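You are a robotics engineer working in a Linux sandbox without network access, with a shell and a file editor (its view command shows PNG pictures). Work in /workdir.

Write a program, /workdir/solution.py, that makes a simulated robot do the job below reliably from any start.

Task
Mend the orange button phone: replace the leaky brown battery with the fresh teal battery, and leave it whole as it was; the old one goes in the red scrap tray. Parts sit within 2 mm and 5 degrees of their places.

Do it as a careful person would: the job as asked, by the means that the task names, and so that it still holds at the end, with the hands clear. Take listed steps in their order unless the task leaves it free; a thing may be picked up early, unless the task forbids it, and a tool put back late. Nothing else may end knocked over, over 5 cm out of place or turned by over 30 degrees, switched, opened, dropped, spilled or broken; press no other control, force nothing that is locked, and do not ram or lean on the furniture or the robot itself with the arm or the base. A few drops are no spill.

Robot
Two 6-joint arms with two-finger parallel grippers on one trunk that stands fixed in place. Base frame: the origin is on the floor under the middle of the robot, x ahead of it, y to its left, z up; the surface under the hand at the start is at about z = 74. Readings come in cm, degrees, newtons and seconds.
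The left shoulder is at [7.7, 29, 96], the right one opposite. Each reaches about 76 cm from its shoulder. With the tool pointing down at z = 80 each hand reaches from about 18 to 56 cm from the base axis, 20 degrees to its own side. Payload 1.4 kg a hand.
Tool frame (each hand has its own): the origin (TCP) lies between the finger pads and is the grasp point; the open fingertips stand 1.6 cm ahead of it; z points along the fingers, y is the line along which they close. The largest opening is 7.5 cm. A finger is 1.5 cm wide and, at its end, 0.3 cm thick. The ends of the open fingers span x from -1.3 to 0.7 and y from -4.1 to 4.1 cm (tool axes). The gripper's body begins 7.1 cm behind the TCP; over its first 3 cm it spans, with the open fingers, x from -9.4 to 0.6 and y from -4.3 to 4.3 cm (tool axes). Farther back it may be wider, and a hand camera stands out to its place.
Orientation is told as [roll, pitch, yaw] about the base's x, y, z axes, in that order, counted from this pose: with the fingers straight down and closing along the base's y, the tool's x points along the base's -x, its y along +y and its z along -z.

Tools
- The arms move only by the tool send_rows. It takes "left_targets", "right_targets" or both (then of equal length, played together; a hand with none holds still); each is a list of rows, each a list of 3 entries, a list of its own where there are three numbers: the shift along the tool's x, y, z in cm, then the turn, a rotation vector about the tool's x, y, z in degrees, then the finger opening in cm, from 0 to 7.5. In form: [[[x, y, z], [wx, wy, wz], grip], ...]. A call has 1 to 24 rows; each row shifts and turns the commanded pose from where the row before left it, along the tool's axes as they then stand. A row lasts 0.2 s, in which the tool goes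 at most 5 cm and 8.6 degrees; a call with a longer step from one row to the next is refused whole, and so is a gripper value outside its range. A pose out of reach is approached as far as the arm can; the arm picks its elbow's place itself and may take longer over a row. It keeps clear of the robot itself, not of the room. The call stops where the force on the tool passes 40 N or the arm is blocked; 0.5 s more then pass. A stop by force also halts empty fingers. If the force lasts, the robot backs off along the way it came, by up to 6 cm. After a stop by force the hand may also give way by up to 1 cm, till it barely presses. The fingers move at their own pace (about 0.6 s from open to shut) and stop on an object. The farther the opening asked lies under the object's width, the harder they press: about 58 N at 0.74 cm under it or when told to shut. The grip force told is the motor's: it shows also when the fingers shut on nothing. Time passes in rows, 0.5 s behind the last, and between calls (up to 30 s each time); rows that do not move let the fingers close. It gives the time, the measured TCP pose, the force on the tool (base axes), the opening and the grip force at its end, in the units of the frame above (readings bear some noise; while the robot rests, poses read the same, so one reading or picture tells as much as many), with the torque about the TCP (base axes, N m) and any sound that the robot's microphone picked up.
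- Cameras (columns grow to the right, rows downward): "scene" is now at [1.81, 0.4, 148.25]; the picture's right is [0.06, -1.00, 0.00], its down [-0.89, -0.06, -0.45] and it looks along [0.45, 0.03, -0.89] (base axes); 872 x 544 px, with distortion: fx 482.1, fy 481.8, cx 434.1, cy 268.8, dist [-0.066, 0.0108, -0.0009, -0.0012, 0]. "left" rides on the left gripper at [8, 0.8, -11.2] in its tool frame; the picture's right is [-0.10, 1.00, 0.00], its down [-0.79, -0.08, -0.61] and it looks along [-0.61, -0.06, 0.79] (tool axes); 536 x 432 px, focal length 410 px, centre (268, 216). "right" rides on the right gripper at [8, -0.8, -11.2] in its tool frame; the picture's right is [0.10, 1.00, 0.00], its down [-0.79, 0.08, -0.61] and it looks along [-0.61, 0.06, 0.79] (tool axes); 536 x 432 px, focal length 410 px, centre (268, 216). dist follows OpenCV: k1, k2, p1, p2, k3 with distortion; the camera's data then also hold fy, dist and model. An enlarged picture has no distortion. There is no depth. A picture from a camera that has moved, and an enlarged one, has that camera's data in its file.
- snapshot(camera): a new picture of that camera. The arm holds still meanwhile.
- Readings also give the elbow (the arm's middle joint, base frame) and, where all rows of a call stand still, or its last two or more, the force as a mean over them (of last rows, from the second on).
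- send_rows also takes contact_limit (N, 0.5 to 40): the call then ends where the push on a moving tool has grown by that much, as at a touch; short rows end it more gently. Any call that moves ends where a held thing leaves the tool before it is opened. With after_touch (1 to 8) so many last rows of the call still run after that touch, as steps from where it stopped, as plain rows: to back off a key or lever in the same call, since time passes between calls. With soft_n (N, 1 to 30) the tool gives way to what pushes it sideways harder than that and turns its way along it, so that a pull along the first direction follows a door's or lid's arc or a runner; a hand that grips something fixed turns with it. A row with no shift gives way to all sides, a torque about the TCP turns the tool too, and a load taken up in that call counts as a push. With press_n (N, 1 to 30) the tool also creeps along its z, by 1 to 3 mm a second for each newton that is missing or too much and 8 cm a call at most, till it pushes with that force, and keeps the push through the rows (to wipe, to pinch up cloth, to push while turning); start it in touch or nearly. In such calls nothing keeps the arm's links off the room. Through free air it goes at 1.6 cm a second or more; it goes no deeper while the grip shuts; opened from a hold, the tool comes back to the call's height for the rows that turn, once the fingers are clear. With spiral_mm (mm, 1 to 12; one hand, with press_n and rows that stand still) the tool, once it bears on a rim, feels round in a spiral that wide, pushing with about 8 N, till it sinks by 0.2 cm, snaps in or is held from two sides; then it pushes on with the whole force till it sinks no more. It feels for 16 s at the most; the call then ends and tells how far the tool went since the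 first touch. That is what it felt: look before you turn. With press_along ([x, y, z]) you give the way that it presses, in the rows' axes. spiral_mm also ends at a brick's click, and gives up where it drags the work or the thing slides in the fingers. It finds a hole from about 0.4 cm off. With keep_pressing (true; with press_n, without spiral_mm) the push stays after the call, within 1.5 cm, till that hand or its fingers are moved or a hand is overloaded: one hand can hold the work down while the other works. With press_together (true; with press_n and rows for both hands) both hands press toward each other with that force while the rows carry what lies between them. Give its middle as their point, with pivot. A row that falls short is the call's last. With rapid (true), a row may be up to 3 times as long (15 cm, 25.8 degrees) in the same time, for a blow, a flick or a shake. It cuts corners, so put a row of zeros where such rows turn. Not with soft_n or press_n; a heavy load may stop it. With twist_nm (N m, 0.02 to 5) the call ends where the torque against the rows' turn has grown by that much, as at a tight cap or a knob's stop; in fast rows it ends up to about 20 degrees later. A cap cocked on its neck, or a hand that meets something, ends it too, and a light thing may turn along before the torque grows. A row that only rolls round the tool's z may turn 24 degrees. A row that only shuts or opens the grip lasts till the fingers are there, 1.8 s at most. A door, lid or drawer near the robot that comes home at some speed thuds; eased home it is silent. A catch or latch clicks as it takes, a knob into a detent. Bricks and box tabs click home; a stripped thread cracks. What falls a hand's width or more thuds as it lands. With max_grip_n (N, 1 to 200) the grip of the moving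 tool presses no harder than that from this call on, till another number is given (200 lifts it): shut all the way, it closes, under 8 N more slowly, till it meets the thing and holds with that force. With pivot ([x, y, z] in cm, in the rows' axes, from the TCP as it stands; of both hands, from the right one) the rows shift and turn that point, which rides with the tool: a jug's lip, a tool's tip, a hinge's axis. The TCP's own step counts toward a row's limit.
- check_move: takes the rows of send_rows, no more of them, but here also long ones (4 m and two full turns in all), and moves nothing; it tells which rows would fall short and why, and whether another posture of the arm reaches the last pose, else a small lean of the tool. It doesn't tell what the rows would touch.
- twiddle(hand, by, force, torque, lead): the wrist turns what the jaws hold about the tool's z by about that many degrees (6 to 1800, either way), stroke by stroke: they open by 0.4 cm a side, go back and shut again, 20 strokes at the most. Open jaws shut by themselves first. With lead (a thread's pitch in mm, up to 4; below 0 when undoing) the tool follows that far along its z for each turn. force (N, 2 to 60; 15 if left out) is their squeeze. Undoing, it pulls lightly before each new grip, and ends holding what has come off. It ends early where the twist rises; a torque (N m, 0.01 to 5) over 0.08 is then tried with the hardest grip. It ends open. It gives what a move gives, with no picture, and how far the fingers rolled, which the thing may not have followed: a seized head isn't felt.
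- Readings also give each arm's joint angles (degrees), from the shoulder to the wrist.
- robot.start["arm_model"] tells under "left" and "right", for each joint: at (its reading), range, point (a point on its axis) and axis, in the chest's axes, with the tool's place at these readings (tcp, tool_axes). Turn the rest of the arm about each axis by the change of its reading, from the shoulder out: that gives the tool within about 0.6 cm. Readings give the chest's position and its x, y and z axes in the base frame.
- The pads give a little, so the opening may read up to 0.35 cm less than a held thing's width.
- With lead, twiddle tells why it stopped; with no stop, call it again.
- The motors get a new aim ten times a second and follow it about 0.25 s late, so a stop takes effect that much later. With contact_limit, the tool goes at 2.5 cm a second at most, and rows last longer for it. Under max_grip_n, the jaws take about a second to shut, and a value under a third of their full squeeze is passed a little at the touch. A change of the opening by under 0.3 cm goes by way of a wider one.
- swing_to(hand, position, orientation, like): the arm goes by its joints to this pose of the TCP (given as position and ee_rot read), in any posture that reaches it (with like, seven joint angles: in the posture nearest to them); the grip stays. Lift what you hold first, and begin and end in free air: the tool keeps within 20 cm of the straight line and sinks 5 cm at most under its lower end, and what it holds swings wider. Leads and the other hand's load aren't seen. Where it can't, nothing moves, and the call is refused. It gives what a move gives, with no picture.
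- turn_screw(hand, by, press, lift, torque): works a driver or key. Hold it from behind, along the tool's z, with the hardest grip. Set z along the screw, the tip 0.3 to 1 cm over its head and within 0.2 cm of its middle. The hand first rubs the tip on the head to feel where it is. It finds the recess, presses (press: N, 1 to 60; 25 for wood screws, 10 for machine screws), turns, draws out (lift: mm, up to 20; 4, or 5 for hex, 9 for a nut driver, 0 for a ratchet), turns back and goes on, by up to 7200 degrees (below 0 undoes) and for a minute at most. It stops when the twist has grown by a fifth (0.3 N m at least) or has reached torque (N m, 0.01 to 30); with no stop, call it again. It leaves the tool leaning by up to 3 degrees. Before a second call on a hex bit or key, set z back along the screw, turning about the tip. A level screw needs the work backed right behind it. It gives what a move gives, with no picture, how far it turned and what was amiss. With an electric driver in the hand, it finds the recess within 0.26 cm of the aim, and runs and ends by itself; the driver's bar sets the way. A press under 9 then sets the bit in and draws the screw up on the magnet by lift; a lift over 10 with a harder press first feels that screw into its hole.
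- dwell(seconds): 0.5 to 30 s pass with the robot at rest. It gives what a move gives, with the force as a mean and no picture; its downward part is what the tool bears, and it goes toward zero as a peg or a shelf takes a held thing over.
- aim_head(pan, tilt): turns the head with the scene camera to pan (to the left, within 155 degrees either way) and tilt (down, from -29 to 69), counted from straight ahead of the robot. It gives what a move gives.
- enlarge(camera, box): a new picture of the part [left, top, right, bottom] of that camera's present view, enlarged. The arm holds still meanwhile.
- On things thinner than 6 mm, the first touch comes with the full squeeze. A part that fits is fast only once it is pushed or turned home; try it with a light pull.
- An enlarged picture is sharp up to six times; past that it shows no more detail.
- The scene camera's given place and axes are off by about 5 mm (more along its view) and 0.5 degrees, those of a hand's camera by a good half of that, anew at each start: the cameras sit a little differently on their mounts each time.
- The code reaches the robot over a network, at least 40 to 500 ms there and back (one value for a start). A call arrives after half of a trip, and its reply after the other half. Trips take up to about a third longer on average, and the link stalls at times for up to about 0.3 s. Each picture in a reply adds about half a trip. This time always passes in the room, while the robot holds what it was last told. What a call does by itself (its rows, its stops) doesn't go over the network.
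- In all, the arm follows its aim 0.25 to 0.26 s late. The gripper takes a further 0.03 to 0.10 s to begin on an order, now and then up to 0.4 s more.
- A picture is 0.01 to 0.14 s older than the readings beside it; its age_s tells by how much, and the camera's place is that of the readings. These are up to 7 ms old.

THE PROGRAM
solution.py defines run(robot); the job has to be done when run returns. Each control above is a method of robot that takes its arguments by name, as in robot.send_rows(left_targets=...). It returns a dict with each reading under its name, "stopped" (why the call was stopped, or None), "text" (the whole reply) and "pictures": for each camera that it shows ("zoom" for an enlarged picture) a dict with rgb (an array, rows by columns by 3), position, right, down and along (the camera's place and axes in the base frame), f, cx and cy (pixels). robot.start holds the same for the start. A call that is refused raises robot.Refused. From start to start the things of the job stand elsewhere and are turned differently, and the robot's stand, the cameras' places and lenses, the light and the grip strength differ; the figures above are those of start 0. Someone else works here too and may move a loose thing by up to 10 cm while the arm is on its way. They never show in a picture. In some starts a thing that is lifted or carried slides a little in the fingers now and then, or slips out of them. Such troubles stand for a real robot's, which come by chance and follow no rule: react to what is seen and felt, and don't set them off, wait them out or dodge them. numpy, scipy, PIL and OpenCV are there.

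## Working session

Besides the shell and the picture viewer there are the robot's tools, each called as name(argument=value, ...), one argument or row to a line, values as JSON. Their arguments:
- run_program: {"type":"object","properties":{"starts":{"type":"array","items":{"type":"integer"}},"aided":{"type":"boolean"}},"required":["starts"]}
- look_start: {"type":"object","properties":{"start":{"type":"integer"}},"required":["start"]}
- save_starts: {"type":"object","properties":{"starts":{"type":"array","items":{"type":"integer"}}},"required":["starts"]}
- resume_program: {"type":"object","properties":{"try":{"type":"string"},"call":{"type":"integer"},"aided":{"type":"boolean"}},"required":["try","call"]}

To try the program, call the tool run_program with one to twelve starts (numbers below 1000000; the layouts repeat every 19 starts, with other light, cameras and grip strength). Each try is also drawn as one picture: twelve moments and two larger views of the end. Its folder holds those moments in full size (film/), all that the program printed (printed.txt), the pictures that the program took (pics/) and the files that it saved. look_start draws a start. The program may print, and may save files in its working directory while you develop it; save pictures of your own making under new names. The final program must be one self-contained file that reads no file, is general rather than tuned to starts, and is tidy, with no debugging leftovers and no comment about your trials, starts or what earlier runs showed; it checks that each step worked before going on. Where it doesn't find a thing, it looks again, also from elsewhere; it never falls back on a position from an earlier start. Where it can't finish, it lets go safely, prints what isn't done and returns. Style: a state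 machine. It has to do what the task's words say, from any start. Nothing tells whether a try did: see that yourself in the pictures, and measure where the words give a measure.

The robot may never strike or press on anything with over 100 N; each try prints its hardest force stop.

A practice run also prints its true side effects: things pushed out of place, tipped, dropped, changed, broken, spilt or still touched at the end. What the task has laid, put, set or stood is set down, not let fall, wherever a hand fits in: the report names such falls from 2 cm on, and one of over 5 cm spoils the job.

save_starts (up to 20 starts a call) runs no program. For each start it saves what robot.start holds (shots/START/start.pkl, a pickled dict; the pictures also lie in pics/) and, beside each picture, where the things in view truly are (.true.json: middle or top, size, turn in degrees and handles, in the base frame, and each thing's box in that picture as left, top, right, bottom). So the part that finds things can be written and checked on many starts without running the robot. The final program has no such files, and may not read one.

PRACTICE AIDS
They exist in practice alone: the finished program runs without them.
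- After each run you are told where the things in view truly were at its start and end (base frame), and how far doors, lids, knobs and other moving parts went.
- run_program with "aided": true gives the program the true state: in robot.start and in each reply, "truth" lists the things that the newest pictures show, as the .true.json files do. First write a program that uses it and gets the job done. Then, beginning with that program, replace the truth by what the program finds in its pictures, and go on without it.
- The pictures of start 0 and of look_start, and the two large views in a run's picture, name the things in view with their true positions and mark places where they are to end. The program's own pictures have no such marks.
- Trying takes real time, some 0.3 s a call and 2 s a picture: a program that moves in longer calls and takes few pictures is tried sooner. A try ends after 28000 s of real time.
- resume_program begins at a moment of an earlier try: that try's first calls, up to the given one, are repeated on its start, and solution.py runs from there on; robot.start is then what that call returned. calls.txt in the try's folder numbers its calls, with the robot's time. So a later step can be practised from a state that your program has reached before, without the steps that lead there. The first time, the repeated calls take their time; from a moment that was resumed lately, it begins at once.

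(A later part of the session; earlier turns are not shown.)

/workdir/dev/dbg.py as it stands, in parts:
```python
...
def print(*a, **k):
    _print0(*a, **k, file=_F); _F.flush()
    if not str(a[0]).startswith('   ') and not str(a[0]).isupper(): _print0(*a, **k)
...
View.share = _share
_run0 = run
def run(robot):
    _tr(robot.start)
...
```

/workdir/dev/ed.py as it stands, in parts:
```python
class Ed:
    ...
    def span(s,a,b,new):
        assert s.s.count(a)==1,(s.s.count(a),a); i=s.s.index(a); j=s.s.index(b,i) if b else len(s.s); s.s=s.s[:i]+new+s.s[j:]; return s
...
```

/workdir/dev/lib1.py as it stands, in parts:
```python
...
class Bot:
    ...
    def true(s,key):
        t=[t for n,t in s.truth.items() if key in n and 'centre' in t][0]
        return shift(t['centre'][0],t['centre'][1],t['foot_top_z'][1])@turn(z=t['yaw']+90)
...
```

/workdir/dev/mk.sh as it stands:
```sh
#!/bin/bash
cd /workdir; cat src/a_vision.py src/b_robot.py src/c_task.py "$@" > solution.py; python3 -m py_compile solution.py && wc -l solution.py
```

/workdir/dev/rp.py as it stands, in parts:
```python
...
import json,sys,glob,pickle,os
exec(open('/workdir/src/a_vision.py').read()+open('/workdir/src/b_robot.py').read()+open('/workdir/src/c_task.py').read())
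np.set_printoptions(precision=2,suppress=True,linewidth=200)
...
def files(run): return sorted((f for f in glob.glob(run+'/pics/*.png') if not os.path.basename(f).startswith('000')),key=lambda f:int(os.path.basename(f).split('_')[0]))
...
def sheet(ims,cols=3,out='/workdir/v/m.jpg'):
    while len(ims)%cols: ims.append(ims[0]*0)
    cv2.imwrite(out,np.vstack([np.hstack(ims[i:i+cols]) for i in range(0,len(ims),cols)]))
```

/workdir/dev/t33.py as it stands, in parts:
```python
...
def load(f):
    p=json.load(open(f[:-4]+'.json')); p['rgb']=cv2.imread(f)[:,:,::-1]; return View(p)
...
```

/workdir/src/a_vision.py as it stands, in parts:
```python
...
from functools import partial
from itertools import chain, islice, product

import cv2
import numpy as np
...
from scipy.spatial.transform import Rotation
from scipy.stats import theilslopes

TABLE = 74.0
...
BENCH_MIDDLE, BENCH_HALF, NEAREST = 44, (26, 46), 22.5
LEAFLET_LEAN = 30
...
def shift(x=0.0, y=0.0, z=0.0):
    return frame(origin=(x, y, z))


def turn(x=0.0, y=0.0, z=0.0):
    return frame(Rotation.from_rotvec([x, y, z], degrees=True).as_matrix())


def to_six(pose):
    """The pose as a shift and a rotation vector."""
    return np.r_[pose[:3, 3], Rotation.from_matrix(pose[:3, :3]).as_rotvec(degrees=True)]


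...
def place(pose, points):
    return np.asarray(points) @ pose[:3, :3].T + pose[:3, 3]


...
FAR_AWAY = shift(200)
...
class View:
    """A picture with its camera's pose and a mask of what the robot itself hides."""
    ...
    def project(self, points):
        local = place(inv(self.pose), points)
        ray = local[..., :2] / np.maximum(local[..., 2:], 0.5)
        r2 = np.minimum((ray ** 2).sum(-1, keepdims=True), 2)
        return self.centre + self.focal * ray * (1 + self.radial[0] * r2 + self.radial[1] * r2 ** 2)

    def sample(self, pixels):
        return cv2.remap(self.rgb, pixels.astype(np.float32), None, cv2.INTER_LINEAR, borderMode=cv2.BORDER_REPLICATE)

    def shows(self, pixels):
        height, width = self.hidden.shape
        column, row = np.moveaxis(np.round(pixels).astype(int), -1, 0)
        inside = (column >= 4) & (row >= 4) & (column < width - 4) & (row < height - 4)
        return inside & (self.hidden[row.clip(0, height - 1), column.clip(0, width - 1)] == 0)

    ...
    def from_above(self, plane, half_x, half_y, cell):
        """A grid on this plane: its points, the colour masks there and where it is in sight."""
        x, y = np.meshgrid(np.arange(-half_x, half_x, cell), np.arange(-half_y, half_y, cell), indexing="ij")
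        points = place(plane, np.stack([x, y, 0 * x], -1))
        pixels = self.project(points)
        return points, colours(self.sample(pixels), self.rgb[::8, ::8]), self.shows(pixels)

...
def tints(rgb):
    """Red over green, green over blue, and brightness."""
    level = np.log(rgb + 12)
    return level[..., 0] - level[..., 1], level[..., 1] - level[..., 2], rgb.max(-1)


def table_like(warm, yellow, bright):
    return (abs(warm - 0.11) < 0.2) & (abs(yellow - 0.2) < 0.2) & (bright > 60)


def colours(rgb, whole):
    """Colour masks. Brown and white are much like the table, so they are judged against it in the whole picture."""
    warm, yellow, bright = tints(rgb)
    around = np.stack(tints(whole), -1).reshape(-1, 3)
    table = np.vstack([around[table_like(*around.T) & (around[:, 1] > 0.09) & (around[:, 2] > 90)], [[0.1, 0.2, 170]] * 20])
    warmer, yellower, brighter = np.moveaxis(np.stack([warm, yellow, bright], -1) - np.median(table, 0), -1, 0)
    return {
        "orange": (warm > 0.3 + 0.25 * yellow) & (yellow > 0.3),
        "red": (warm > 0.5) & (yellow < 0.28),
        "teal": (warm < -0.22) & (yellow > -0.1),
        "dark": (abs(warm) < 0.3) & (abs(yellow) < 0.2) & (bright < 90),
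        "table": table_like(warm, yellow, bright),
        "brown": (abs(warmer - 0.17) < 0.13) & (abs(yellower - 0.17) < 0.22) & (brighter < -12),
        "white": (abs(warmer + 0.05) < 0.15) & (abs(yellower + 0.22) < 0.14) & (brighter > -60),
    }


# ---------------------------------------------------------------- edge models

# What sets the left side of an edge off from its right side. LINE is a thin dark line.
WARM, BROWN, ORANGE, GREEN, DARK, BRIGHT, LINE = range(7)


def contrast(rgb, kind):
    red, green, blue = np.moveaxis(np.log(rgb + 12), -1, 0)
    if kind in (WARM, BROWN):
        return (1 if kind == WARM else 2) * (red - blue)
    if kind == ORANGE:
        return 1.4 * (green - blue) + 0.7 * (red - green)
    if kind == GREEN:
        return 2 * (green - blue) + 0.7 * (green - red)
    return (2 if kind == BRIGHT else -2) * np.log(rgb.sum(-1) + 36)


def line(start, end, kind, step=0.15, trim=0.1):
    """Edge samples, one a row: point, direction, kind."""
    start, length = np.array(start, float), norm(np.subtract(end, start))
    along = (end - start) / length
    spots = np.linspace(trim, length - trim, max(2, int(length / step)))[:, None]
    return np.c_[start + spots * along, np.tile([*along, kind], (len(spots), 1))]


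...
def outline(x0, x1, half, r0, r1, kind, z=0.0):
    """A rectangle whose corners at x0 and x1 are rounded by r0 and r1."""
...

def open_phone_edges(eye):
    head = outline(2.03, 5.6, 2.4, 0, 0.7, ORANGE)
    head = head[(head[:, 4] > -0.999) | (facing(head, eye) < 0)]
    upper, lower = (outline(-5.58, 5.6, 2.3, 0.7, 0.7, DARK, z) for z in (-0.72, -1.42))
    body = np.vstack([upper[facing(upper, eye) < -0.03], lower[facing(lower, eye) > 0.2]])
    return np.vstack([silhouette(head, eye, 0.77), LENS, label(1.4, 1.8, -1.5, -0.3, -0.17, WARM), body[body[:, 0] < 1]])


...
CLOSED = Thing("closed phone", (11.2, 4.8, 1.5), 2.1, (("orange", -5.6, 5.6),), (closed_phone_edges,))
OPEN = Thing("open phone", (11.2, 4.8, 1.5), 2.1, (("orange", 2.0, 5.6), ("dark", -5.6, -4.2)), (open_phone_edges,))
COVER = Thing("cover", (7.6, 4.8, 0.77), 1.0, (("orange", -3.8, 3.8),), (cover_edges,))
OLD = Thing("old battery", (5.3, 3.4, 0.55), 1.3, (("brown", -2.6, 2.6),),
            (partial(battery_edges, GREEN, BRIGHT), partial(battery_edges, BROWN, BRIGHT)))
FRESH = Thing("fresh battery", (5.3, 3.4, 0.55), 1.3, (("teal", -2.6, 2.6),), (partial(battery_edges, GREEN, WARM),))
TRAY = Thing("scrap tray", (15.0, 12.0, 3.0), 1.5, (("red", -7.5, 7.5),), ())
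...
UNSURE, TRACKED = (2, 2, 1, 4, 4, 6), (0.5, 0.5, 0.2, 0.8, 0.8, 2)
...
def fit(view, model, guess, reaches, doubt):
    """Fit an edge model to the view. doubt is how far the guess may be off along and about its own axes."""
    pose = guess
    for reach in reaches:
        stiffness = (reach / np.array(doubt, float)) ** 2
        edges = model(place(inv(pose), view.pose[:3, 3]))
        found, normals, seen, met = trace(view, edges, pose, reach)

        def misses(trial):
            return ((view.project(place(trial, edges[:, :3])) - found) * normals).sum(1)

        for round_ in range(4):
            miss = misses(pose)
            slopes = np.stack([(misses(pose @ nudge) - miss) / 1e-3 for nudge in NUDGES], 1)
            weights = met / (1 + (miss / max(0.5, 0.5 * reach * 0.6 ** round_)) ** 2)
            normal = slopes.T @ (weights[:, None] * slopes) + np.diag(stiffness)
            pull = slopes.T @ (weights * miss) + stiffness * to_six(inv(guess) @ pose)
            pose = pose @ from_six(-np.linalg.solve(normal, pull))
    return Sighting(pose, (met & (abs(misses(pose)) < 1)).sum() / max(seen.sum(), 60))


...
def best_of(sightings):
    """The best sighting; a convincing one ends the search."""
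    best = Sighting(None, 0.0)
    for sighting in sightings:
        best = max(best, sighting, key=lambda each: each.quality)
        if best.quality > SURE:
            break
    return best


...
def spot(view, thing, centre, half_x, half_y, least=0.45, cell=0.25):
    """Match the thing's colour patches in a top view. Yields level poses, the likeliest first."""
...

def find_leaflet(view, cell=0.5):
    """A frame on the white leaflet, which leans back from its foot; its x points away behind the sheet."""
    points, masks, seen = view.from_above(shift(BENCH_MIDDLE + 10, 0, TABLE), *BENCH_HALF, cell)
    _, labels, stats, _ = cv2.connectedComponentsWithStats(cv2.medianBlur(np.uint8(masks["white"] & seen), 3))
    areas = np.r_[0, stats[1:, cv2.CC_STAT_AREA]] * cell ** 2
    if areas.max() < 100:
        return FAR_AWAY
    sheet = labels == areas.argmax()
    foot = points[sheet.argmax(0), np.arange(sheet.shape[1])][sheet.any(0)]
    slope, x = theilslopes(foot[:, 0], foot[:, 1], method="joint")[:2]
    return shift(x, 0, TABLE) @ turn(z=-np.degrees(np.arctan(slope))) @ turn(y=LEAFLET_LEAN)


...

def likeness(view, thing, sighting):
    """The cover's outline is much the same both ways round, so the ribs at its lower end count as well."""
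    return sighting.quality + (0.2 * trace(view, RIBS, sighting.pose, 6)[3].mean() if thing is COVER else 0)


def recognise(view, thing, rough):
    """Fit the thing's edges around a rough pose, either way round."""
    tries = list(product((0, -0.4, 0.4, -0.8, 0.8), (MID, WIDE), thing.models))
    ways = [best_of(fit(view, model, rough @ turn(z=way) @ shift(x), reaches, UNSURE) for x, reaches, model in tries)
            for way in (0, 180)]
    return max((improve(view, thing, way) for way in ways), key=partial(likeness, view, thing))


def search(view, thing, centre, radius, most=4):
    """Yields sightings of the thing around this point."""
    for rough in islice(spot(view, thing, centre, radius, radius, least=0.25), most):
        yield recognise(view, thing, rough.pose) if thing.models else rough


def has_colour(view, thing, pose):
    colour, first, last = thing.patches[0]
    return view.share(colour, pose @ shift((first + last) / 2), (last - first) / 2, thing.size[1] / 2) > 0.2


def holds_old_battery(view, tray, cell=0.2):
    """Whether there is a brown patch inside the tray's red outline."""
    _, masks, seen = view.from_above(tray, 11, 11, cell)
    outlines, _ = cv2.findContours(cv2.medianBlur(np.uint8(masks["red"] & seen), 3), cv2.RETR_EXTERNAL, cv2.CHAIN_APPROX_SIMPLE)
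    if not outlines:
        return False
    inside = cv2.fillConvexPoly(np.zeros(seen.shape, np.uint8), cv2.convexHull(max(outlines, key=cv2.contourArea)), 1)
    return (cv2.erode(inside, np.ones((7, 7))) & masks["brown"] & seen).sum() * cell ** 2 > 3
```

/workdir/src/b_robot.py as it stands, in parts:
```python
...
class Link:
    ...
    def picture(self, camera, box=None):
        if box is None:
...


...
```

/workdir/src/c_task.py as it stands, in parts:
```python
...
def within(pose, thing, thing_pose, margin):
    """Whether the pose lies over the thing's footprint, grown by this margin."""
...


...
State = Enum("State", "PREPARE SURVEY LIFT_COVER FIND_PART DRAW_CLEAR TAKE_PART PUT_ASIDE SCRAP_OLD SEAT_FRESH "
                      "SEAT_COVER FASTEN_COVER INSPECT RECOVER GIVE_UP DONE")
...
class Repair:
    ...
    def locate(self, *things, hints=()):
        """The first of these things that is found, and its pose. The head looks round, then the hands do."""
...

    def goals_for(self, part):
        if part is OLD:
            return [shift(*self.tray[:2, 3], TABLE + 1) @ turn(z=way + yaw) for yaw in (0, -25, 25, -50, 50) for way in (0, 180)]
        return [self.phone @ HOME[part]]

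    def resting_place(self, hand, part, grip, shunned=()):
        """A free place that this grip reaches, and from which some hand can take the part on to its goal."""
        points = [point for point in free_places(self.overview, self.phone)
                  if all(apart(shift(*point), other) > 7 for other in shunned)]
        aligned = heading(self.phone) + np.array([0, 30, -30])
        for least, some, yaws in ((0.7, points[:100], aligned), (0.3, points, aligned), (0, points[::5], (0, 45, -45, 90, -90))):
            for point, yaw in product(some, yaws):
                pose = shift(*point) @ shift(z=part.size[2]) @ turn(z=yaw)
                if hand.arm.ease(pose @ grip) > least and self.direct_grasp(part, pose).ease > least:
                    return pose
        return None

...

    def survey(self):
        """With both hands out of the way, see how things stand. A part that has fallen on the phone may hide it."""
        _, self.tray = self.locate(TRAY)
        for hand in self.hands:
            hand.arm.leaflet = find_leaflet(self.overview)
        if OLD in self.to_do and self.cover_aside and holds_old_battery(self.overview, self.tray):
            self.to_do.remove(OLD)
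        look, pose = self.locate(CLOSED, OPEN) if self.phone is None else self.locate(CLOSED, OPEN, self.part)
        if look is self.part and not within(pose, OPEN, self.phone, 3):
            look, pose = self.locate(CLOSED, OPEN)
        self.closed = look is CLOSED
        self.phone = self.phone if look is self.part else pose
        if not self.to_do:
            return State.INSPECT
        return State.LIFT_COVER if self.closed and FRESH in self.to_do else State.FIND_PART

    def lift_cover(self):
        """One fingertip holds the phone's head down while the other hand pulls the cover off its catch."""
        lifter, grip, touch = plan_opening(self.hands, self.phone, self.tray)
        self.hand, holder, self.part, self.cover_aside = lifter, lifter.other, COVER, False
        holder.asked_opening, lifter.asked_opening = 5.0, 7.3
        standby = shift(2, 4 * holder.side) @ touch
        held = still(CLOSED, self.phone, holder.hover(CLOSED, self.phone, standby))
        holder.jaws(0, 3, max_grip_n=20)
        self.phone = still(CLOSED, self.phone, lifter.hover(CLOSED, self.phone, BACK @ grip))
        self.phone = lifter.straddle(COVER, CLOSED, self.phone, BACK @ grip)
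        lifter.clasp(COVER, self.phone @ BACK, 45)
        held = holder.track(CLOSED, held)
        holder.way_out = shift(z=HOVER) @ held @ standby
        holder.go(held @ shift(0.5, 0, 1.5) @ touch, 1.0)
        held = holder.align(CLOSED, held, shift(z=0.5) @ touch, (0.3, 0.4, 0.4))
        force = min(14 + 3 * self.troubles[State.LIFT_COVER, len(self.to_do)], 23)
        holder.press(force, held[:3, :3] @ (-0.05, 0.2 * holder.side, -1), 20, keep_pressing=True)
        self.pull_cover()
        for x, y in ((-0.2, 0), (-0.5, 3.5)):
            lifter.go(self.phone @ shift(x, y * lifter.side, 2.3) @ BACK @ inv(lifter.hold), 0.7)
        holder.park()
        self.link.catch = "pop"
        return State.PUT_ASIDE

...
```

```bash
cd /workdir; cat > dev/t61.py <<'E'
exec(open('/workdir/dev/rp.py').read())
rows=[]
def pose_of(t): return shift(t['centre'][0],t['centre'][1],t['foot_top_z'][1])@turn(z=t['yaw']+90)
for d in sorted(glob.glob('/workdir/shots/*'),key=lambda s:int(s.split('/')[-1])):
    st=pickle.load(open(d+'/start.pkl','rb')); T={t['name']:t for t in json.load(open(d+'/pics/000_scene.true.json'))['things']}
    v=View(st['pictures']['scene']); out={}
    for key,name,off,hx,hy in (('orange','orange button phone',(-1,0,0),2,1),('teal','fresh teal battery',(0.3,0,0),1,.7),('red','red scrap tray',(0,0,-2.6),3,2.5)):
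        if name not in T: continue
        x,y=np.meshgrid(np.linspace(-hx,hx,9),np.linspace(-hy,hy,9)); p=place(pose_of(T[name])@shift(*off),np.stack([x,y,0*x],-1))
        rgb=np.median(v.sample(v.project(p)).reshape(-1,3),0); out[key]=(rgb,np.array(tints(rgb)))
    ar=np.stack(tints(v.rgb[::8,::8]),-1).reshape(-1,3); tb=ar[table_like(*ar.T)&(ar[:,1]>.09)&(ar[:,2]>90)]
    out['table']=np.median(tb,0); out['n']=len(tb); out['s']=int(d.split('/')[-1]); rows.append(out)
pickle.dump(rows,open('/workdir/v/t61.pkl','wb'))
for key in ('orange','teal','red'):
    a=np.array([r[key][1] for r in rows if key in r]); print(key,len(a)); print(np.percentile(a,[0,2,10,50,90,98,100],axis=0).T)
a=np.array([r['table'] for r in rows]); print('table'); print(np.percentile(a,[0,2,10,50,90,98,100],axis=0).T)
print('worst orange'); 
for r in sorted((r for r in rows if 'orange' in r),key=lambda r:r['orange'][1][0]-.25*r['orange'][1][1])[:12]: print(r['s'],r['s']%19,r['orange'],r['table'],r.get('red'),r.get('teal'))
E
python3 dev/t61.py
```

```text
orange 120
[[  0.22   0.44   0.49   0.56   0.61   0.64   0.66]
 [  0.36   0.38   0.42   0.47   0.52   0.54   0.55]
 [177.84 185.03 198.05 222.08 254.7  254.94 254.98]]
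teal 120
[[ -0.69  -0.68  -0.63  -0.56  -0.02   0.03   0.04]
 [ -0.1   -0.05  -0.02   0.01   0.04   0.05   0.08]
 [ 27.98  38.77  70.28 180.67 214.15 229.01 253.09]]
red 120
[[ -0.05  -0.01   0.02   0.85   0.98   1.03   1.06]
 [ -0.03  -0.02  -0.     0.07   0.1    0.12   0.14]
 [ 35.66  40.05  48.65 147.65 175.01 188.72 234.16]]
table
[[ -0.01   0.01   0.03   0.07   0.11   0.14   0.16]
 [  0.13   0.13   0.15   0.18   0.21   0.23   0.25]
 [136.   138.38 144.9  164.   191.1  213.24 246.  ]]
worst orange
2041 8 (array([254.83, 202.47, 122.03], dtype=float32), array([  0.22,   0.47, 254.83], dtype=float32)) [  0.05   0.18 246.  ] (array([234.16,  94.12,  87.48], dtype=float32), array([  0.84,   0.06, 234.16], dtype=float32)) (array([178.73, 252.8 , 253.09], dtype=float32), array([ -0.33,  -0.  , 253.09], dtype=float32))
2055 3 (array([254.98, 163.58, 102.09], dtype=float32), array([  0.42,   0.43, 254.98], dtype=float32)) [  0.03   0.19 182.  ] (array([176.03,  66.81,  60.  ], dtype=float32), array([  0.87,   0.09, 176.03], dtype=float32)) (array([124.67, 229.04, 224.09], dtype=float32), array([ -0.57,   0.02, 229.04], dtype=float32))
2094 4 (array([254.98, 163.05, 104.31], dtype=float32), array([  0.42,   0.41, 254.98], dtype=float32)) [  0.07   0.17 205.  ] (array([78.84, 71.25, 68.81], dtype=float32), array([ 0.09,  0.03, 78.84], dtype=float32)) (array([115.8 , 221.61, 223.18], dtype=float32), array([ -0.6 ,  -0.01, 223.18], dtype=float32))
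2044 11 (array([254.89, 155.57,  94.66], dtype=float32), array([  0.47,   0.45, 254.89], dtype=float32)) [  0.03   0.16 205.  ] (array([163.46,  84.64,  82.  ], dtype=float32), array([  0.6 ,   0.03, 163.46], dtype=float32)) (array([127.44, 228.21, 228.97], dtype=float32), array([ -0.54,  -0.  , 228.97], dtype=float32))
2071 0 (array([254.85, 156.62, 104.53], dtype=float32), array([  0.46,   0.37, 254.85], dtype=float32)) [  0.06   0.13 214.  ] (array([199.07,  73.  ,  70.3 ], dtype=float32), array([  0.91,   0.03, 199.07], dtype=float32)) (array([140.09, 241.68, 247.45], dtype=float32), array([ -0.51,  -0.02, 247.45], dtype=float32))
2058 6 (array([254.69, 150.93,  86.85], dtype=float32), array([  0.49,   0.5 , 254.69], dtype=float32)) [  0.01   0.16 188.  ] (array([93.87, 58.22, 59.53], dtype=float32), array([ 0.41, -0.02, 93.87], dtype=float32)) (array([113.65, 223.9 , 222.66], dtype=float32), array([ -0.63,   0.01, 223.9 ], dtype=float32))
2093 3 (array([254.27, 153.  ,  95.69], dtype=float32), array([  0.48,   0.43, 254.27], dtype=float32)) [  0.07   0.16 189.  ] (array([172.54,  67.1 ,  62.19], dtype=float32), array([  0.85,   0.06, 172.54], dtype=float32)) (array([125.26, 217.81, 217.62], dtype=float32), array([ -0.52,   0.  , 217.81], dtype=float32))
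2073 2 (array([229.34, 135.33,  80.  ], dtype=float32), array([  0.49,   0.47, 229.34], dtype=float32)) [  0.04   0.2  186.  ] (array([70.78, 70.28, 67.82], dtype=float32), array([ 0.01,  0.03, 70.78], dtype=float32)) (array([114.77, 214.06, 207.69], dtype=float32), array([ -0.58,   0.03, 214.06], dtype=float32))
2090 0 (array([197.93, 116.93,  71.59], dtype=float32), array([  0.49,   0.43, 197.93], dtype=float32)) [  0.01   0.17 142.  ] (array([132.88,  50.  ,  46.26], dtype=float32), array([  0.85,   0.06, 132.88], dtype=float32)) (array([ 89.19, 175.47, 177.63], dtype=float32), array([ -0.62,  -0.01, 177.63], dtype=float32))
2070 18 (array([254.96, 151.89,  94.22], dtype=float32), array([  0.49,   0.43, 254.96], dtype=float32)) [  0.1    0.15 196.  ] (array([182.91,  69.55,  65.77], dtype=float32), array([  0.87,   0.05, 182.91], dtype=float32)) (array([120.22, 219.69, 223.39], dtype=float32), array([ -0.56,  -0.02, 223.39], dtype=float32))
2004 9 (array([254.79, 151.  ,  91.96], dtype=float32), array([  0.49,   0.45, 254.79], dtype=float32)) [  0.06   0.15 205.  ] (array([163.81,  52.88,  47.7 ], dtype=float32), array([  1.  ,   0.08, 163.81], dtype=float32)) (array([67.06, 65.4 , 65.75], dtype=float32), array([ 0.02, -0.  , 67.06], dtype=float32))
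2023 9 (array([254.92, 152.12,  95.72], dtype=float32), array([  0.49,   0.42, 254.92], dtype=float32)) [  0.12   0.21 204.5 ] (array([185.12,  58.27,  50.82], dtype=float32), array([  1.03,   0.11, 185.12], dtype=float32)) (array([118.79, 217.51, 211.46], dtype=float32), array([ -0.56,   0.03, 217.51], dtype=float32))
```

```bash
cd /workdir; python3 - <<'E'
exec(open('dev/rp.py').read())
ims=[cv2.imread('/workdir/shots/%d/pics/000_%s.png'%(s,c)) for s,c in ((2041,'scene'),(2041,'left'),(2071,'scene'),(2041,'right'))]
sheet([cv2.resize(i,(872,544)) for i in ims],2)
E
```

```text
(no output)
```

View /workdir/v/m.jpg

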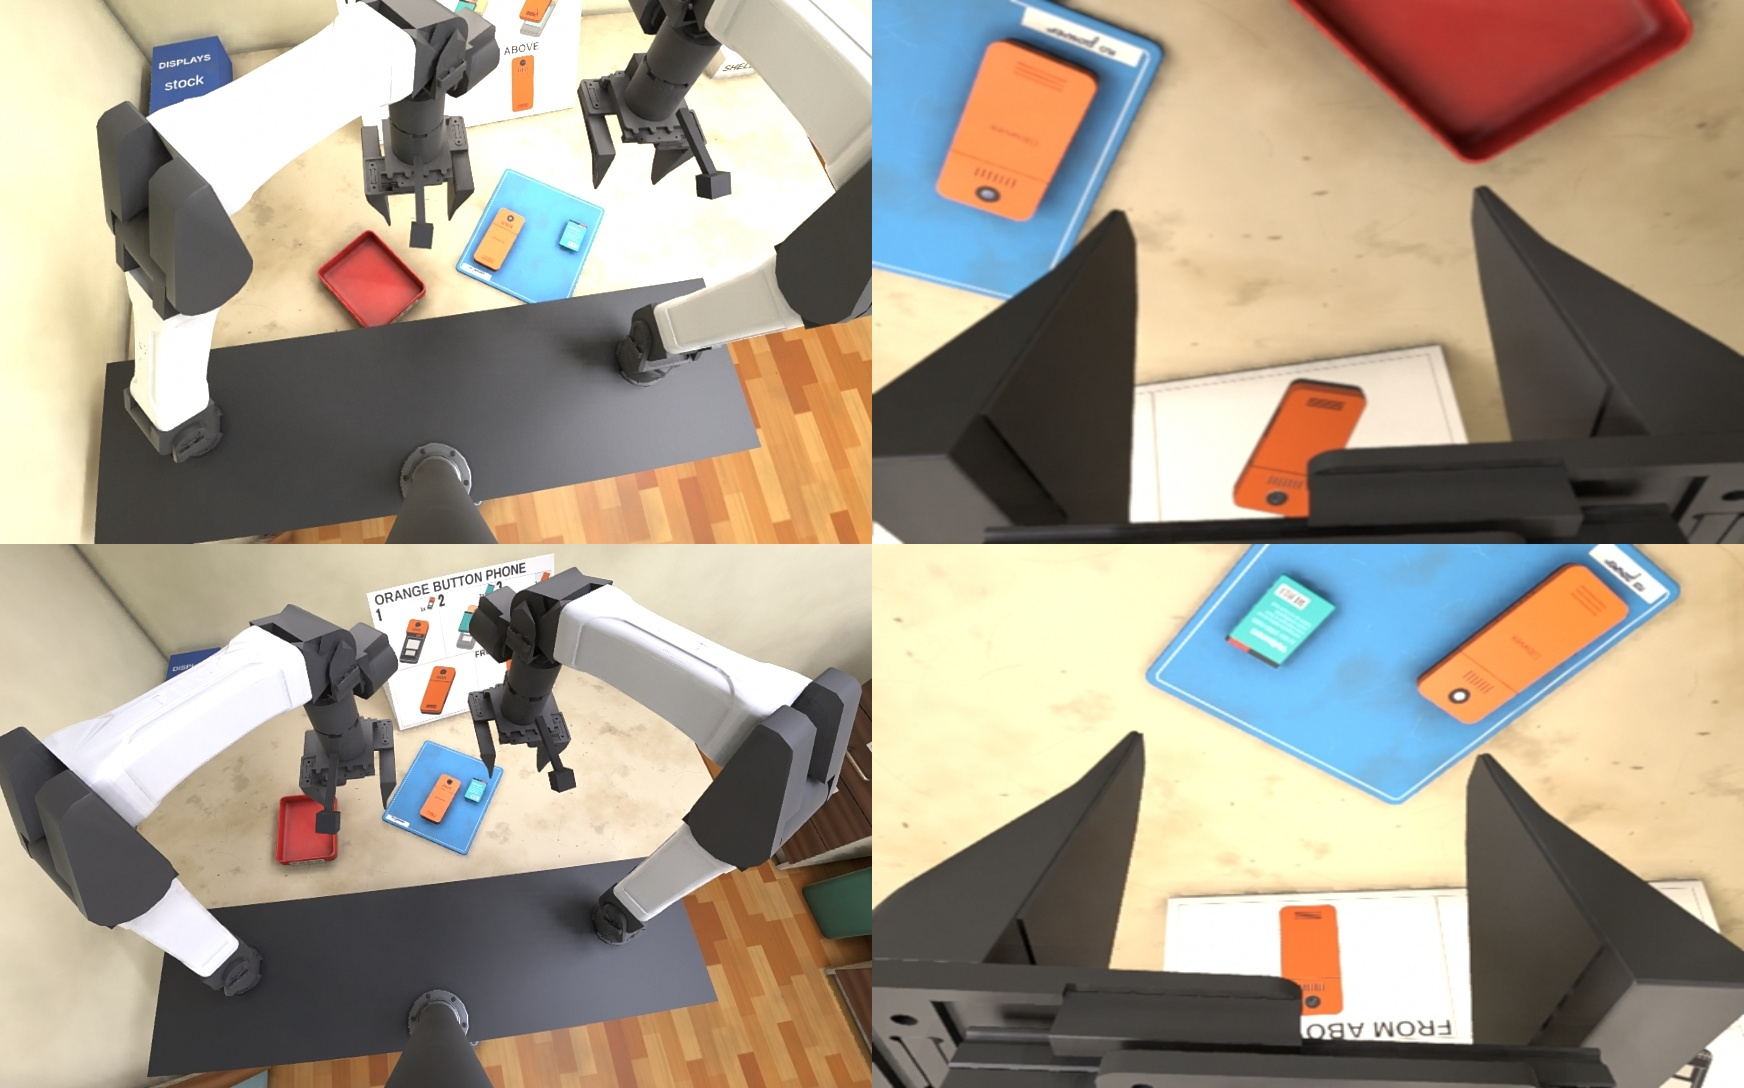

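```bash
cd /workdir; cat > dev/t62.py <<'E'
exec(open('/workdir/dev/rp.py').read())
ims=[]
PAL=dict(table=(120,120,60),dark=(40,40,40),white=(255,255,255),brown=(20,70,130),teal=(200,200,0),red=(0,0,255),orange=(0,160,255))
for a in sys.argv[1:]:
    if ':' in a:
        r,n=a.split(':'); im=cv2.imread(files('/workdir/runs/'+r)[int(n)-1])
    else: im=cv2.imread('/workdir/shots/%s/pics/000_scene.png'%a)
    rgb=im[:,:,::-1].astype('f4'); m=colours(rgb,rgb[::8,::8]); o=np.zeros_like(im)+np.uint8([90,0,90])
    for k,c in PAL.items(): o[m[k]]=c
    ims+= [cv2.resize(im,(700,436)),cv2.resize(o,(700,436),interpolation=0)]
sheet(ims,2)
E
python3 dev/t62.py 2041 2094 042_start149:118; python3 - <<'E'
import cv2
im=cv2.imread('/workdir/shots/2041/pics/000_scene.png')[:,:,::-1]
for n,(x,y) in dict(pad=(540,250),pad2=(560,280),pad3=(520,190),table=(650,240),table2=(700,220),table3=(620,160),table4=(450,170),table5=(300,200),leaf=(560,90),leaf2=(490,70)).items(): print(n,im[y-2:y+3,x-2:x+3].reshape(-1,3).mean(0))
E
```

```text
pad [140.4  235.32 254.84]
pad2 [138.92 226.04 254.8 ]
pad3 [148.88 233.68 254.68]
table [254.48 254.84 254.72]
table2 [254.8  254.72 234.48]
table3 [254.6  254.68 250.96]
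table4 [82.44 79.32 76.92]
table5 [239.6  214.52 168.16]
leaf [254.68 254.64 254.72]
leaf2 [130.6 126.  120.6]
```

View /workdir/v/m.jpg

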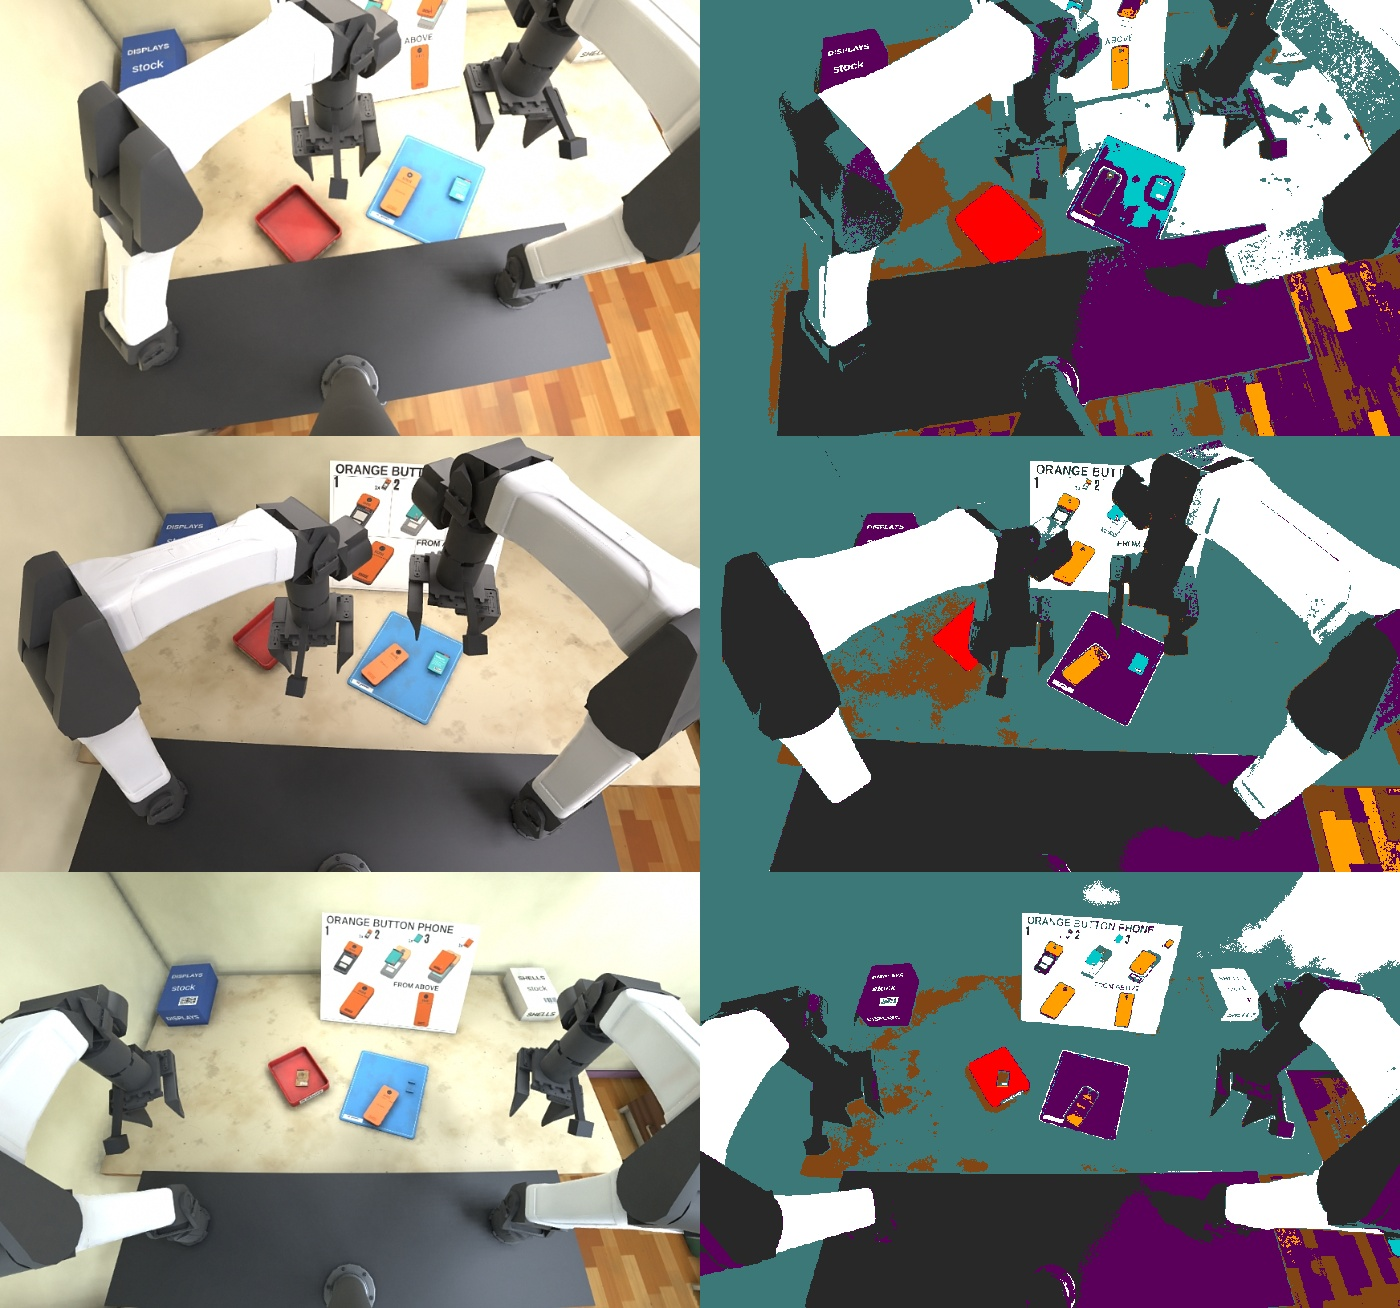

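```bash
cd /workdir; grep -h "share" runs/04[12]*/log.txt runs/03[3-9]*/log.txt | awk '{print $3, $4}' | sort | awk '{a[$1]=a[$1]" "$2} END{for(k in a){n=split(a[k],v," "); printf "%s n=%d:",k,n; for(i=1;i<=14;i++) printf " %s",v[i]; print " ... med",v[int(n/2)]}}'
python3 - <<'E'
import sys; sys.path.insert(0,'dev'); from ed import Ed
with Ed('src/a_vision.py') as e:
    e.rep('from scipy.stats import theilslopes\n','')
    e.span('def colours(rgb, whole):','# ---------------------------------------------------------------- edge models','''def colours(rgb, whole):
    """Colour masks. Brown and white are much like the table, so they are judged against it in the whole picture.

    Where glare has burnt out a channel, the tint is stronger than it shows.
    """
    warm, yellow, bright = shown = tints(rgb)
    around = np.stack(tints(whole), -1).reshape(-1, 3)
    table = around[table_like(*around.T) & (around[:, 1] > 0.09) & (around[:, 2] > 90)]
    usual = np.median(np.vstack([table, [[0.1, 0.2, 170]] * 20]), 0)
    warmer, yellower, brighter = (tint - level for tint, level in zip(shown, usual))
    burnt = rgb > 249
    glowing, bluish = warm + 0.22 * burnt[..., 0], yellow - 0.07 * burnt[..., 2]
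    return {
        "orange": (glowing > 0.3 + 0.25 * yellow) & (yellow > 0.3),
        "red": (glowing > 0.5) & (yellow < 0.28),
        "teal": (warm < -0.22) & (bluish > -0.1),
        "dark": (abs(warm) < 0.3) & (abs(yellow) < 0.2) & (bright < 90),
        "table": table_like(*shown) | burnt.all(-1),
        "brown": (abs(warmer - 0.17) < 0.13) & (abs(yellower - 0.17) < 0.22) & (brighter < -12),
        "white": (abs(warmer + 0.05) < 0.15) & (abs(yellower + 0.22) < 0.14) & (brighter > -60) | burnt.all(-1),
    }


''')
    e.span('def find_leaflet(view','def likeness(','''def find_leaflet(view, cell=0.2):
    """A frame on the leaflet, which leans back from its foot; its x points away behind the sheet.

    The foot is the nearest long straight line behind which the picture turns white.
    """
    points, masks, seen = view.from_above(shift(BENCH_MIDDLE + 10, 0, TABLE), *BENCH_HALF, cell)
    white = masks["white"] & seen
    onsets = points[1:-1][seen[:-2] & ~white[:-2] & white[1:-1] & white[2:]]
    bins, best = np.arange(0, 100, cell), (-np.inf, FAR_AWAY)
    for angle in np.arange(-40, 40, 0.5):
        counts, _ = np.histogram(onsets @ turn(z=angle)[:3, 0], bins)
        lengths = np.convolve(counts, [cell] * 3, "same")
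        merits = np.where(lengths > 26, np.minimum(lengths, 42) - 0.5 * bins[1:] / np.cos(np.radians(angle)), -np.inf)
        foot = turn(z=angle) @ shift(bins[merits.argmax()], 0, TABLE)
        best = max(best, (merits.max(), foot @ turn(y=LEAFLET_LEAN)), key=lambda pair: pair[0])
    return best[1]


def free_places(view, near, leaflet, cell=0.5):
    """Points of bare table for a part, well clear of the leaflet. Near and roomy ones come first."""
    points, masks, seen = view.from_above(shift(BENCH_MIDDLE, 0, TABLE), *BENCH_HALF, cell)
    bare = cv2.medianBlur(np.uint8(masks["table"] & seen), 3)
    room = cv2.distanceTransform(np.pad(bare, 1), cv2.DIST_L2, 5)[1:-1, 1:-1] * cell
    free = (room > 5.2) & (place(inv(leaflet), points)[..., 0] < -11)
    points, room = points[::2, ::2][free[::2, ::2]], room[::2, ::2][free[::2, ::2]]
    return points[np.argsort(norm(points[:, :2] - near[:2, 3], axis=1) + 5 * np.maximum(7 - room, 0))]


''')
E
cat > dev/t63.py <<'E'
exec(open('/workdir/v/src_bak5/a_vision.py').read()); old_find=find_leaflet; G0=dict(globals())
import types
old_find=types.FunctionType(find_leaflet.__code__,G0,'f',find_leaflet.__defaults__)
exec(open('/workdir/dev/rp.py').read())
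import time
seen_=set()
for run in sorted(glob.glob('/workdir/runs/0[34]*'),reverse=True):
    s=int(run.split('start')[1])
    if s in seen_: continue
    seen_.add(s)
    f=[x for x in files(run) if 'scene' in x]
    if not f: continue
    p=json.load(open(f[0][:-4]+'.json')); p['rgb']=cv2.imread(f[0])[:,:,::-1]
    v=View(p); t=time.time(); a=find_leaflet(v); t=time.time()-t
    v.hidden[:,:215]=1; v.hidden[:,660:]=1
    a=find_leaflet(v);b=old_find(v)
    def d(f): n=f[:3,0]; return (n[:2]@f[:2,3]/n[0], np.degrees(np.arctan2(n[1],n[0])))
    A,B=np.array(d(a)),np.array(d(b)); print(s,s%19,A,B,'%.2f'%t,'!!!' if abs(A-B).max()>1.5 else '')
E
python3 dev/t63.py | sort -k2,2n -k1,1n
```

```text
table n=172: 0.00 0.00 0.00 0.00 0.00 0.00 0.00 0.00 0.00 0.00 0.00 0.00 0.00 0.00 ... med 1.00
orange n=567: 0.73 0.80 0.81 0.81 0.83 0.83 0.84 0.84 0.84 0.84 0.84 0.85 0.85 0.85 ... med 0.90
brown n=94: 0.01 0.26 0.37 0.51 0.59 0.69 0.76 0.76 0.77 0.77 0.77 0.77 0.77 0.78 ... med 0.83
red n=44: 0.99 0.99 0.99 0.99 1.00 1.00 1.00 1.00 1.00 1.00 1.00 1.00 1.00 1.00 ... med 1.00
teal n=103: 0.82 0.83 0.83 0.84 0.84 0.84 0.84 0.84 0.85 0.85 0.85 0.85 0.85 0.85 ... med 0.86
57 0 [58.59 12.5 ] [58.73 12.72] 0.07 
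114 0 [58.41 13.5 ] [58.87 13.28] 0.08 
133 0 [57.77 12.5 ] [58.16 12.34] 0.09 
58 1 [60.43 -5.  ] [60.71 -5.01] 0.07 
115 1 [59.63 -5.  ] [59.94 -5.04] 0.08 
59 2 [68.82 -1.5 ] [69.09 -1.25] 0.09 
116 2 [68.47 -2.5 ] [68.75 -2.25] 0.07 
60 3 [53.87  3.  ] [54.33  3.18] 0.07 
117 3 [53.07  3.  ] [53.25  3.32] 0.07 
136 3 [53.1  3.5] [53.39  3.52] 0.07 
61 4 [61.22 -1.5 ] [61.53 -1.27] 0.07 
118 4 [61.01 -1.  ] [61.  0.] 0.07 
137 4 [61.2 -0.5] [61.5  0. ] 0.07 
43 5 [65.49 -3.  ] [65.76 -3.01] 0.07 
62 5 [66.04 -2.  ] [66.45 -1.79] 0.07 
100 5 [64.84 -2.  ] [65.15 -2.39] 0.22 
119 5 [65.02 -1.5 ] [65.4  -1.64] 0.07 
138 5 [64.89 -3.  ] [65.19 -2.86] 0.07 
44 6 [66.91 -5.5 ] [67.19 -5.44] 0.07 
101 6 [66.31 -5.5 ] [66.6  -5.44] 0.15 
120 6 [66.23 -6.5 ] [66.34 -6.01] 0.08 
139 6 [65.7 -5.5] [65.91 -5.19] 0.09 
64 7 [63.69  5.5 ] [64.09  5.33] 0.13 
102 7 [62.04  5.  ] [62.42  4.76] 0.06 
121 7 [62.69  5.5 ] [63.06  5.26] 0.09 
140 7 [63.89  5.5 ] [64.22  5.36] 0.07 
103 8 [54.45  5.5 ] [54.65  5.71] 0.09 
122 8 [54.21  5.  ] [54.63  4.93] 0.07 
141 8 [55.86  5.5 ] [56.15  5.71] 0.08 
66 9 [58.52  6.  ] [58.76  6.23] 0.06 
104 9 [59.07  5.5 ] [59.35  5.71] 0.08 
123 9 [58.78  6.5 ] [59.22  6.34] 0.08 
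142 9 [57.87  5.5 ] [58.2   5.57] 0.07 
105 10 [67.77  4.  ] [67.93  3.95] 0.07 
124 10 [68.57  4.  ] [68.93  3.81] 0.08 
143 10 [67.81  4.5 ] [68.21  4.09] 0.07 
68 11 [58.44 -2.  ] [58.73 -1.85] 0.06 
106 11 [58.42 -1.5 ] [58.7  -1.47] 0.08 
125 11 [57.05 -2.5 ] [57.24 -2.01] 0.07 
144 11 [58.82 -1.5 ] [59.12 -1.43] 0.06 
107 12 [50.05 -2.5 ] [50.12 -1.79] 0.07 
126 12 [49.89 -3.5 ] [49.95 -2.79] 0.07 
145 12 [50.07 -3.  ] [50.31 -2.94] 0.08 
51 13 [58.  0.] [58.5  0. ] 0.07 
108 13 [58.01  1.  ] [58.5  0. ] 0.06 
127 13 [58.41  1.  ] [59.  0.] 0.06 
146 13 [57.6  0. ] [58.  0.] 0.08 
52 14 [52.82  1.5 ] [53.26  1.01] 0.08 
109 14 [52.83  2.  ] [53.23  1.91] 0.06 
128 14 [52.25  2.5 ] [52.62  2.29] 0.07 
147 14 [52.22  1.5 ] [52.59  1.15] 0.07 
53 15 [56.23  2.  ] [56.58  1.71] 0.06 
110 15 [55.43  2.  ] [55.81  1.85] 0.08 
129 15 [55.05  2.5 ] [55.35  2.39] 0.06 
148 15 [53.85  2.5 ] [54.29  2.2 ] 0.06 
54 16 [65.69 -7.  ] [65.95 -6.79] 0.07 
111 16 [65.56 -7.5 ] [65.91 -7.31] 0.07 
130 16 [66.24 -8.  ] [66.57 -7.77] 0.07 
149 16 [64.48 -7.  ] [64.76 -6.71] 0.08 
55 17 [58.47  5.5 ] [58.77  5.19] 0.07 
112 17 [58.38  4.5 ] [58.62  4.76] 0.07 
131 17 [58.82  5.  ] [59.13  4.97] 0.08 
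150 17 [57.78  4.5 ] [58.    4.57] 0.09 
56 18 [58.91 -3.5 ] [59.35 -3.09] 0.07 
113 18 [60.31 -3.5 ] [60.63 -3.5 ] 0.07 
132 18 [59.34 -4.  ] [59.81 -3.65] 0.07 
```

```bash
cd /workdir; python3 - <<'E'
import sys; sys.path.insert(0,'dev'); from ed import Ed
with Ed('src/a_vision.py') as e:
    e.rep('''    bins, best = np.arange(0, 100, cell), (-np.inf, FAR_AWAY)
    for angle in np.arange(-40, 40, 0.5):
        counts, _ = np.histogram(onsets @ turn(z=angle)[:3, 0], bins)
        lengths = np.convolve(counts, [cell] * 3, "same")
        merits = np.where(lengths > 26, np.minimum(lengths, 42) - 0.5 * bins[1:] / np.cos(np.radians(angle)), -np.inf)
        foot = turn(z=angle) @ shift(bins[merits.argmax()], 0, TABLE)
        best = max(best, (merits.max(), foot @ turn(y=LEAFLET_LEAN)), key=lambda pair: pair[0])
    return best[1]
''','''    distances, lines = np.arange(0, 100, cell), [(-np.inf, FAR_AWAY)]
    for across in (turn(z=angle) for angle in np.arange(-30, 30, 0.5)):
        lengths = np.convolve(np.histogram(onsets @ across[:3, 0], distances)[0], [cell] * 3, "same")
        lines += [(min(length, 42) - 0.5 * distance, across @ shift(distance, 0, TABLE) @ turn(y=LEAFLET_LEAN))
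                  for length, distance in zip(lengths, distances[1:]) if length > 26]
    return max(lines, key=itemgetter(0))[1]
''')
    e.rep('from itertools import chain, islice, product\n','from itertools import chain, islice, product\nfrom operator import attrgetter, itemgetter\n')
    e.rep('''# What sets the left side of an edge off from its right side. LINE is a thin dark line.
WARM, BROWN, ORANGE, GREEN, DARK, BRIGHT, LINE = range(7)''','''# What sets the left side of an edge off from its right side. DULL is brown or grey on blue; LINE is a thin dark line.
WARM, DULL, ORANGE, GREEN, DARK, BRIGHT, LINE = range(7)''')
    e.rep('if kind in (WARM, BROWN):','if kind in (WARM, DULL):')
    e.rep('partial(battery_edges, BROWN, BRIGHT)','partial(battery_edges, DULL, BRIGHT)')
    e.rep('def open_phone_edges(eye):','def open_phone_edges(chassis, eye):')
    e.rep('outline(-5.58, 5.6, 2.3, 0.7, 0.7, DARK, z)','outline(-5.58, 5.6, 2.3, 0.7, 0.7, chassis, z)')
    e.rep('''("dark", -5.6, -4.2)), (open_phone_edges,))''','''("dark", -5.6, -4.2)),
             (partial(open_phone_edges, DULL), partial(open_phone_edges, DARK)))''')
    e.rep('''    """Fit an edge model to the view. doubt is how far the guess may be off along and about its own axes."""
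''','''    """Fit an edge model to the view. doubt is how far the guess may be off along and about its own axes.

    The quality is the share of visible edge samples that match; an unsure guess needs more of them in sight.
    """
''')
    e.rep('/ max(seen.sum(), 60))','/ max(seen.sum(), 60 if doubt is UNSURE else 40))')
    e.span('def search(view, thing','def holds_old_battery','''def has_colour(view, thing, pose):
    """Whether enough of the thing is in sight there, in its own colour."""
    colour, first, last = thing.patches[0]
    _, masks, seen = view.from_above(pose @ shift((first + last) / 2), (last - first) / 2, thing.size[1] / 2, 0.1)
    return (masks[colour] & seen).mean() > 0.25


def search(view, thing, centre, radius, most=4):
    """Yields sightings of the thing around this point."""
    for rough in islice(spot(view, thing, centre, radius, radius, least=0.25), most):
        found = recognise(view, thing, rough.pose) if thing.models else rough
        if found.quality and has_colour(view, thing, found.pose):
            yield found


''')
with Ed('src/c_task.py') as e:
    e.rep('free_places(self.overview, self.phone)','free_places(self.overview, self.phone, hand.arm.leaflet)')
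    e.span('    def survey(self):','    def lift_cover(self):','''    def survey(self):
        """With both hands out of the way, see how things stand."""
        _, self.tray = self.locate(TRAY)
        leaflet = find_leaflet(self.overview)
        for hand in self.hands:
            hand.arm.leaflet = leaflet
        if OLD in self.to_do and self.cover_aside and holds_old_battery(self.overview, self.tray):
            self.to_do.remove(OLD)
        self.closed, self.phone = self.find_phone()
        if not self.to_do:
            return State.INSPECT
        return State.LIFT_COVER if self.closed and FRESH in self.to_do else State.FIND_PART

''')
    e.rep('''    def goals_for(self, part):''','''    def find_phone(self):
        """Whether the phone is closed, and its pose. A part that has fallen on the open phone may hide it."""
        try:
            look, pose = self.locate(CLOSED, OPEN)
        except Trouble:
            if self.link.catch == "pop" and within(self.locate(self.part)[1], OPEN, self.phone, 3):
                return False, self.phone
            raise
        return look is CLOSED, pose

    def goals_for(self, part):''')
E
grep -n "catch" src/*.py
```

```text
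src/b_robot.py:126:    """Calls the robot. Keeps its newest readings and what was last heard of the cover's catch."""
src/b_robot.py:129:        self.robot, self.readings, self.catch = robot, robot.start, None
src/b_robot.py:137:        self.catch = [self.catch, *re.findall("snap|pop", heard)][-1]
src/b_robot.py:389:            if inside and height < (landed + 0.15 if stalled > 1 or stuck else landed) or self.link.catch == "snap":
src/c_task.py:146:            if self.link.catch == "pop" and within(self.locate(self.part)[1], OPEN, self.phone, 3):
src/c_task.py:231:            if self.link.catch == "pop" or risen > 1:
src/c_task.py:235:        if self.link.catch != "pop" and self.cover_error()[2] < 0.6:
src/c_task.py:270:        """One fingertip holds the phone's head down while the other hand pulls the cover off its catch."""
src/c_task.py:290:        self.link.catch = "pop"
src/c_task.py:372:        """The cover comes down a little short of the phone's head, so that it cannot catch on it."""
src/c_task.py:378:        """Slide the cover home. Unless its catch is heard, press it and try it with a light pull."""
src/c_task.py:381:            if self.link.catch == "snap":
src/c_task.py:389:                    self.link.catch = "snap"
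src/c_task.py:391:        if self.link.catch != "snap":
src/c_task.py:392:            raise Trouble("the cover's catch does not take")
src/c_task.py:411:        if hand.part and self.failed is State.LIFT_COVER and self.link.catch != "pop":
src/c_task.py:414:        if hand.part and self.failed in (State.SCRAP_OLD, State.SEAT_FRESH, State.SEAT_COVER) and self.link.catch != "snap":
```

```bash
cd /workdir; python3 - <<'E'
import sys; sys.path.insert(0,'dev'); from ed import Ed
with Ed('src/c_task.py') as e:
    e.rep('''        return look is CLOSED, pose
''','''        if look is OPEN:
            self.link.catch = "pop"
        return look is CLOSED, pose
''')
with Ed('src/a_vision.py') as e:
    e.rep('key=lambda each: each.quality','key=attrgetter("quality")')
with Ed('dev/dbg.py') as e:
    e.rep('_run0 = run\n','''_hc0 = has_colour
def has_colour(view, thing, pose):
    s = _hc0(view, thing, pose)
    if not s: print('    #%d no colour %s' % (view.n, thing.name))
    return s
_fl0 = find_leaflet
def find_leaflet(view):
    s = _fl0(view); print('    #%d leaflet' % view.n, to_six(s)); return s
_run0 = run
''')
E
dev/mk.sh dev/dbg.py; python3 -c "import solution"; python3 dev/t62.py 2041 2094 042_start149:118
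```

```text
1444 solution.py
```

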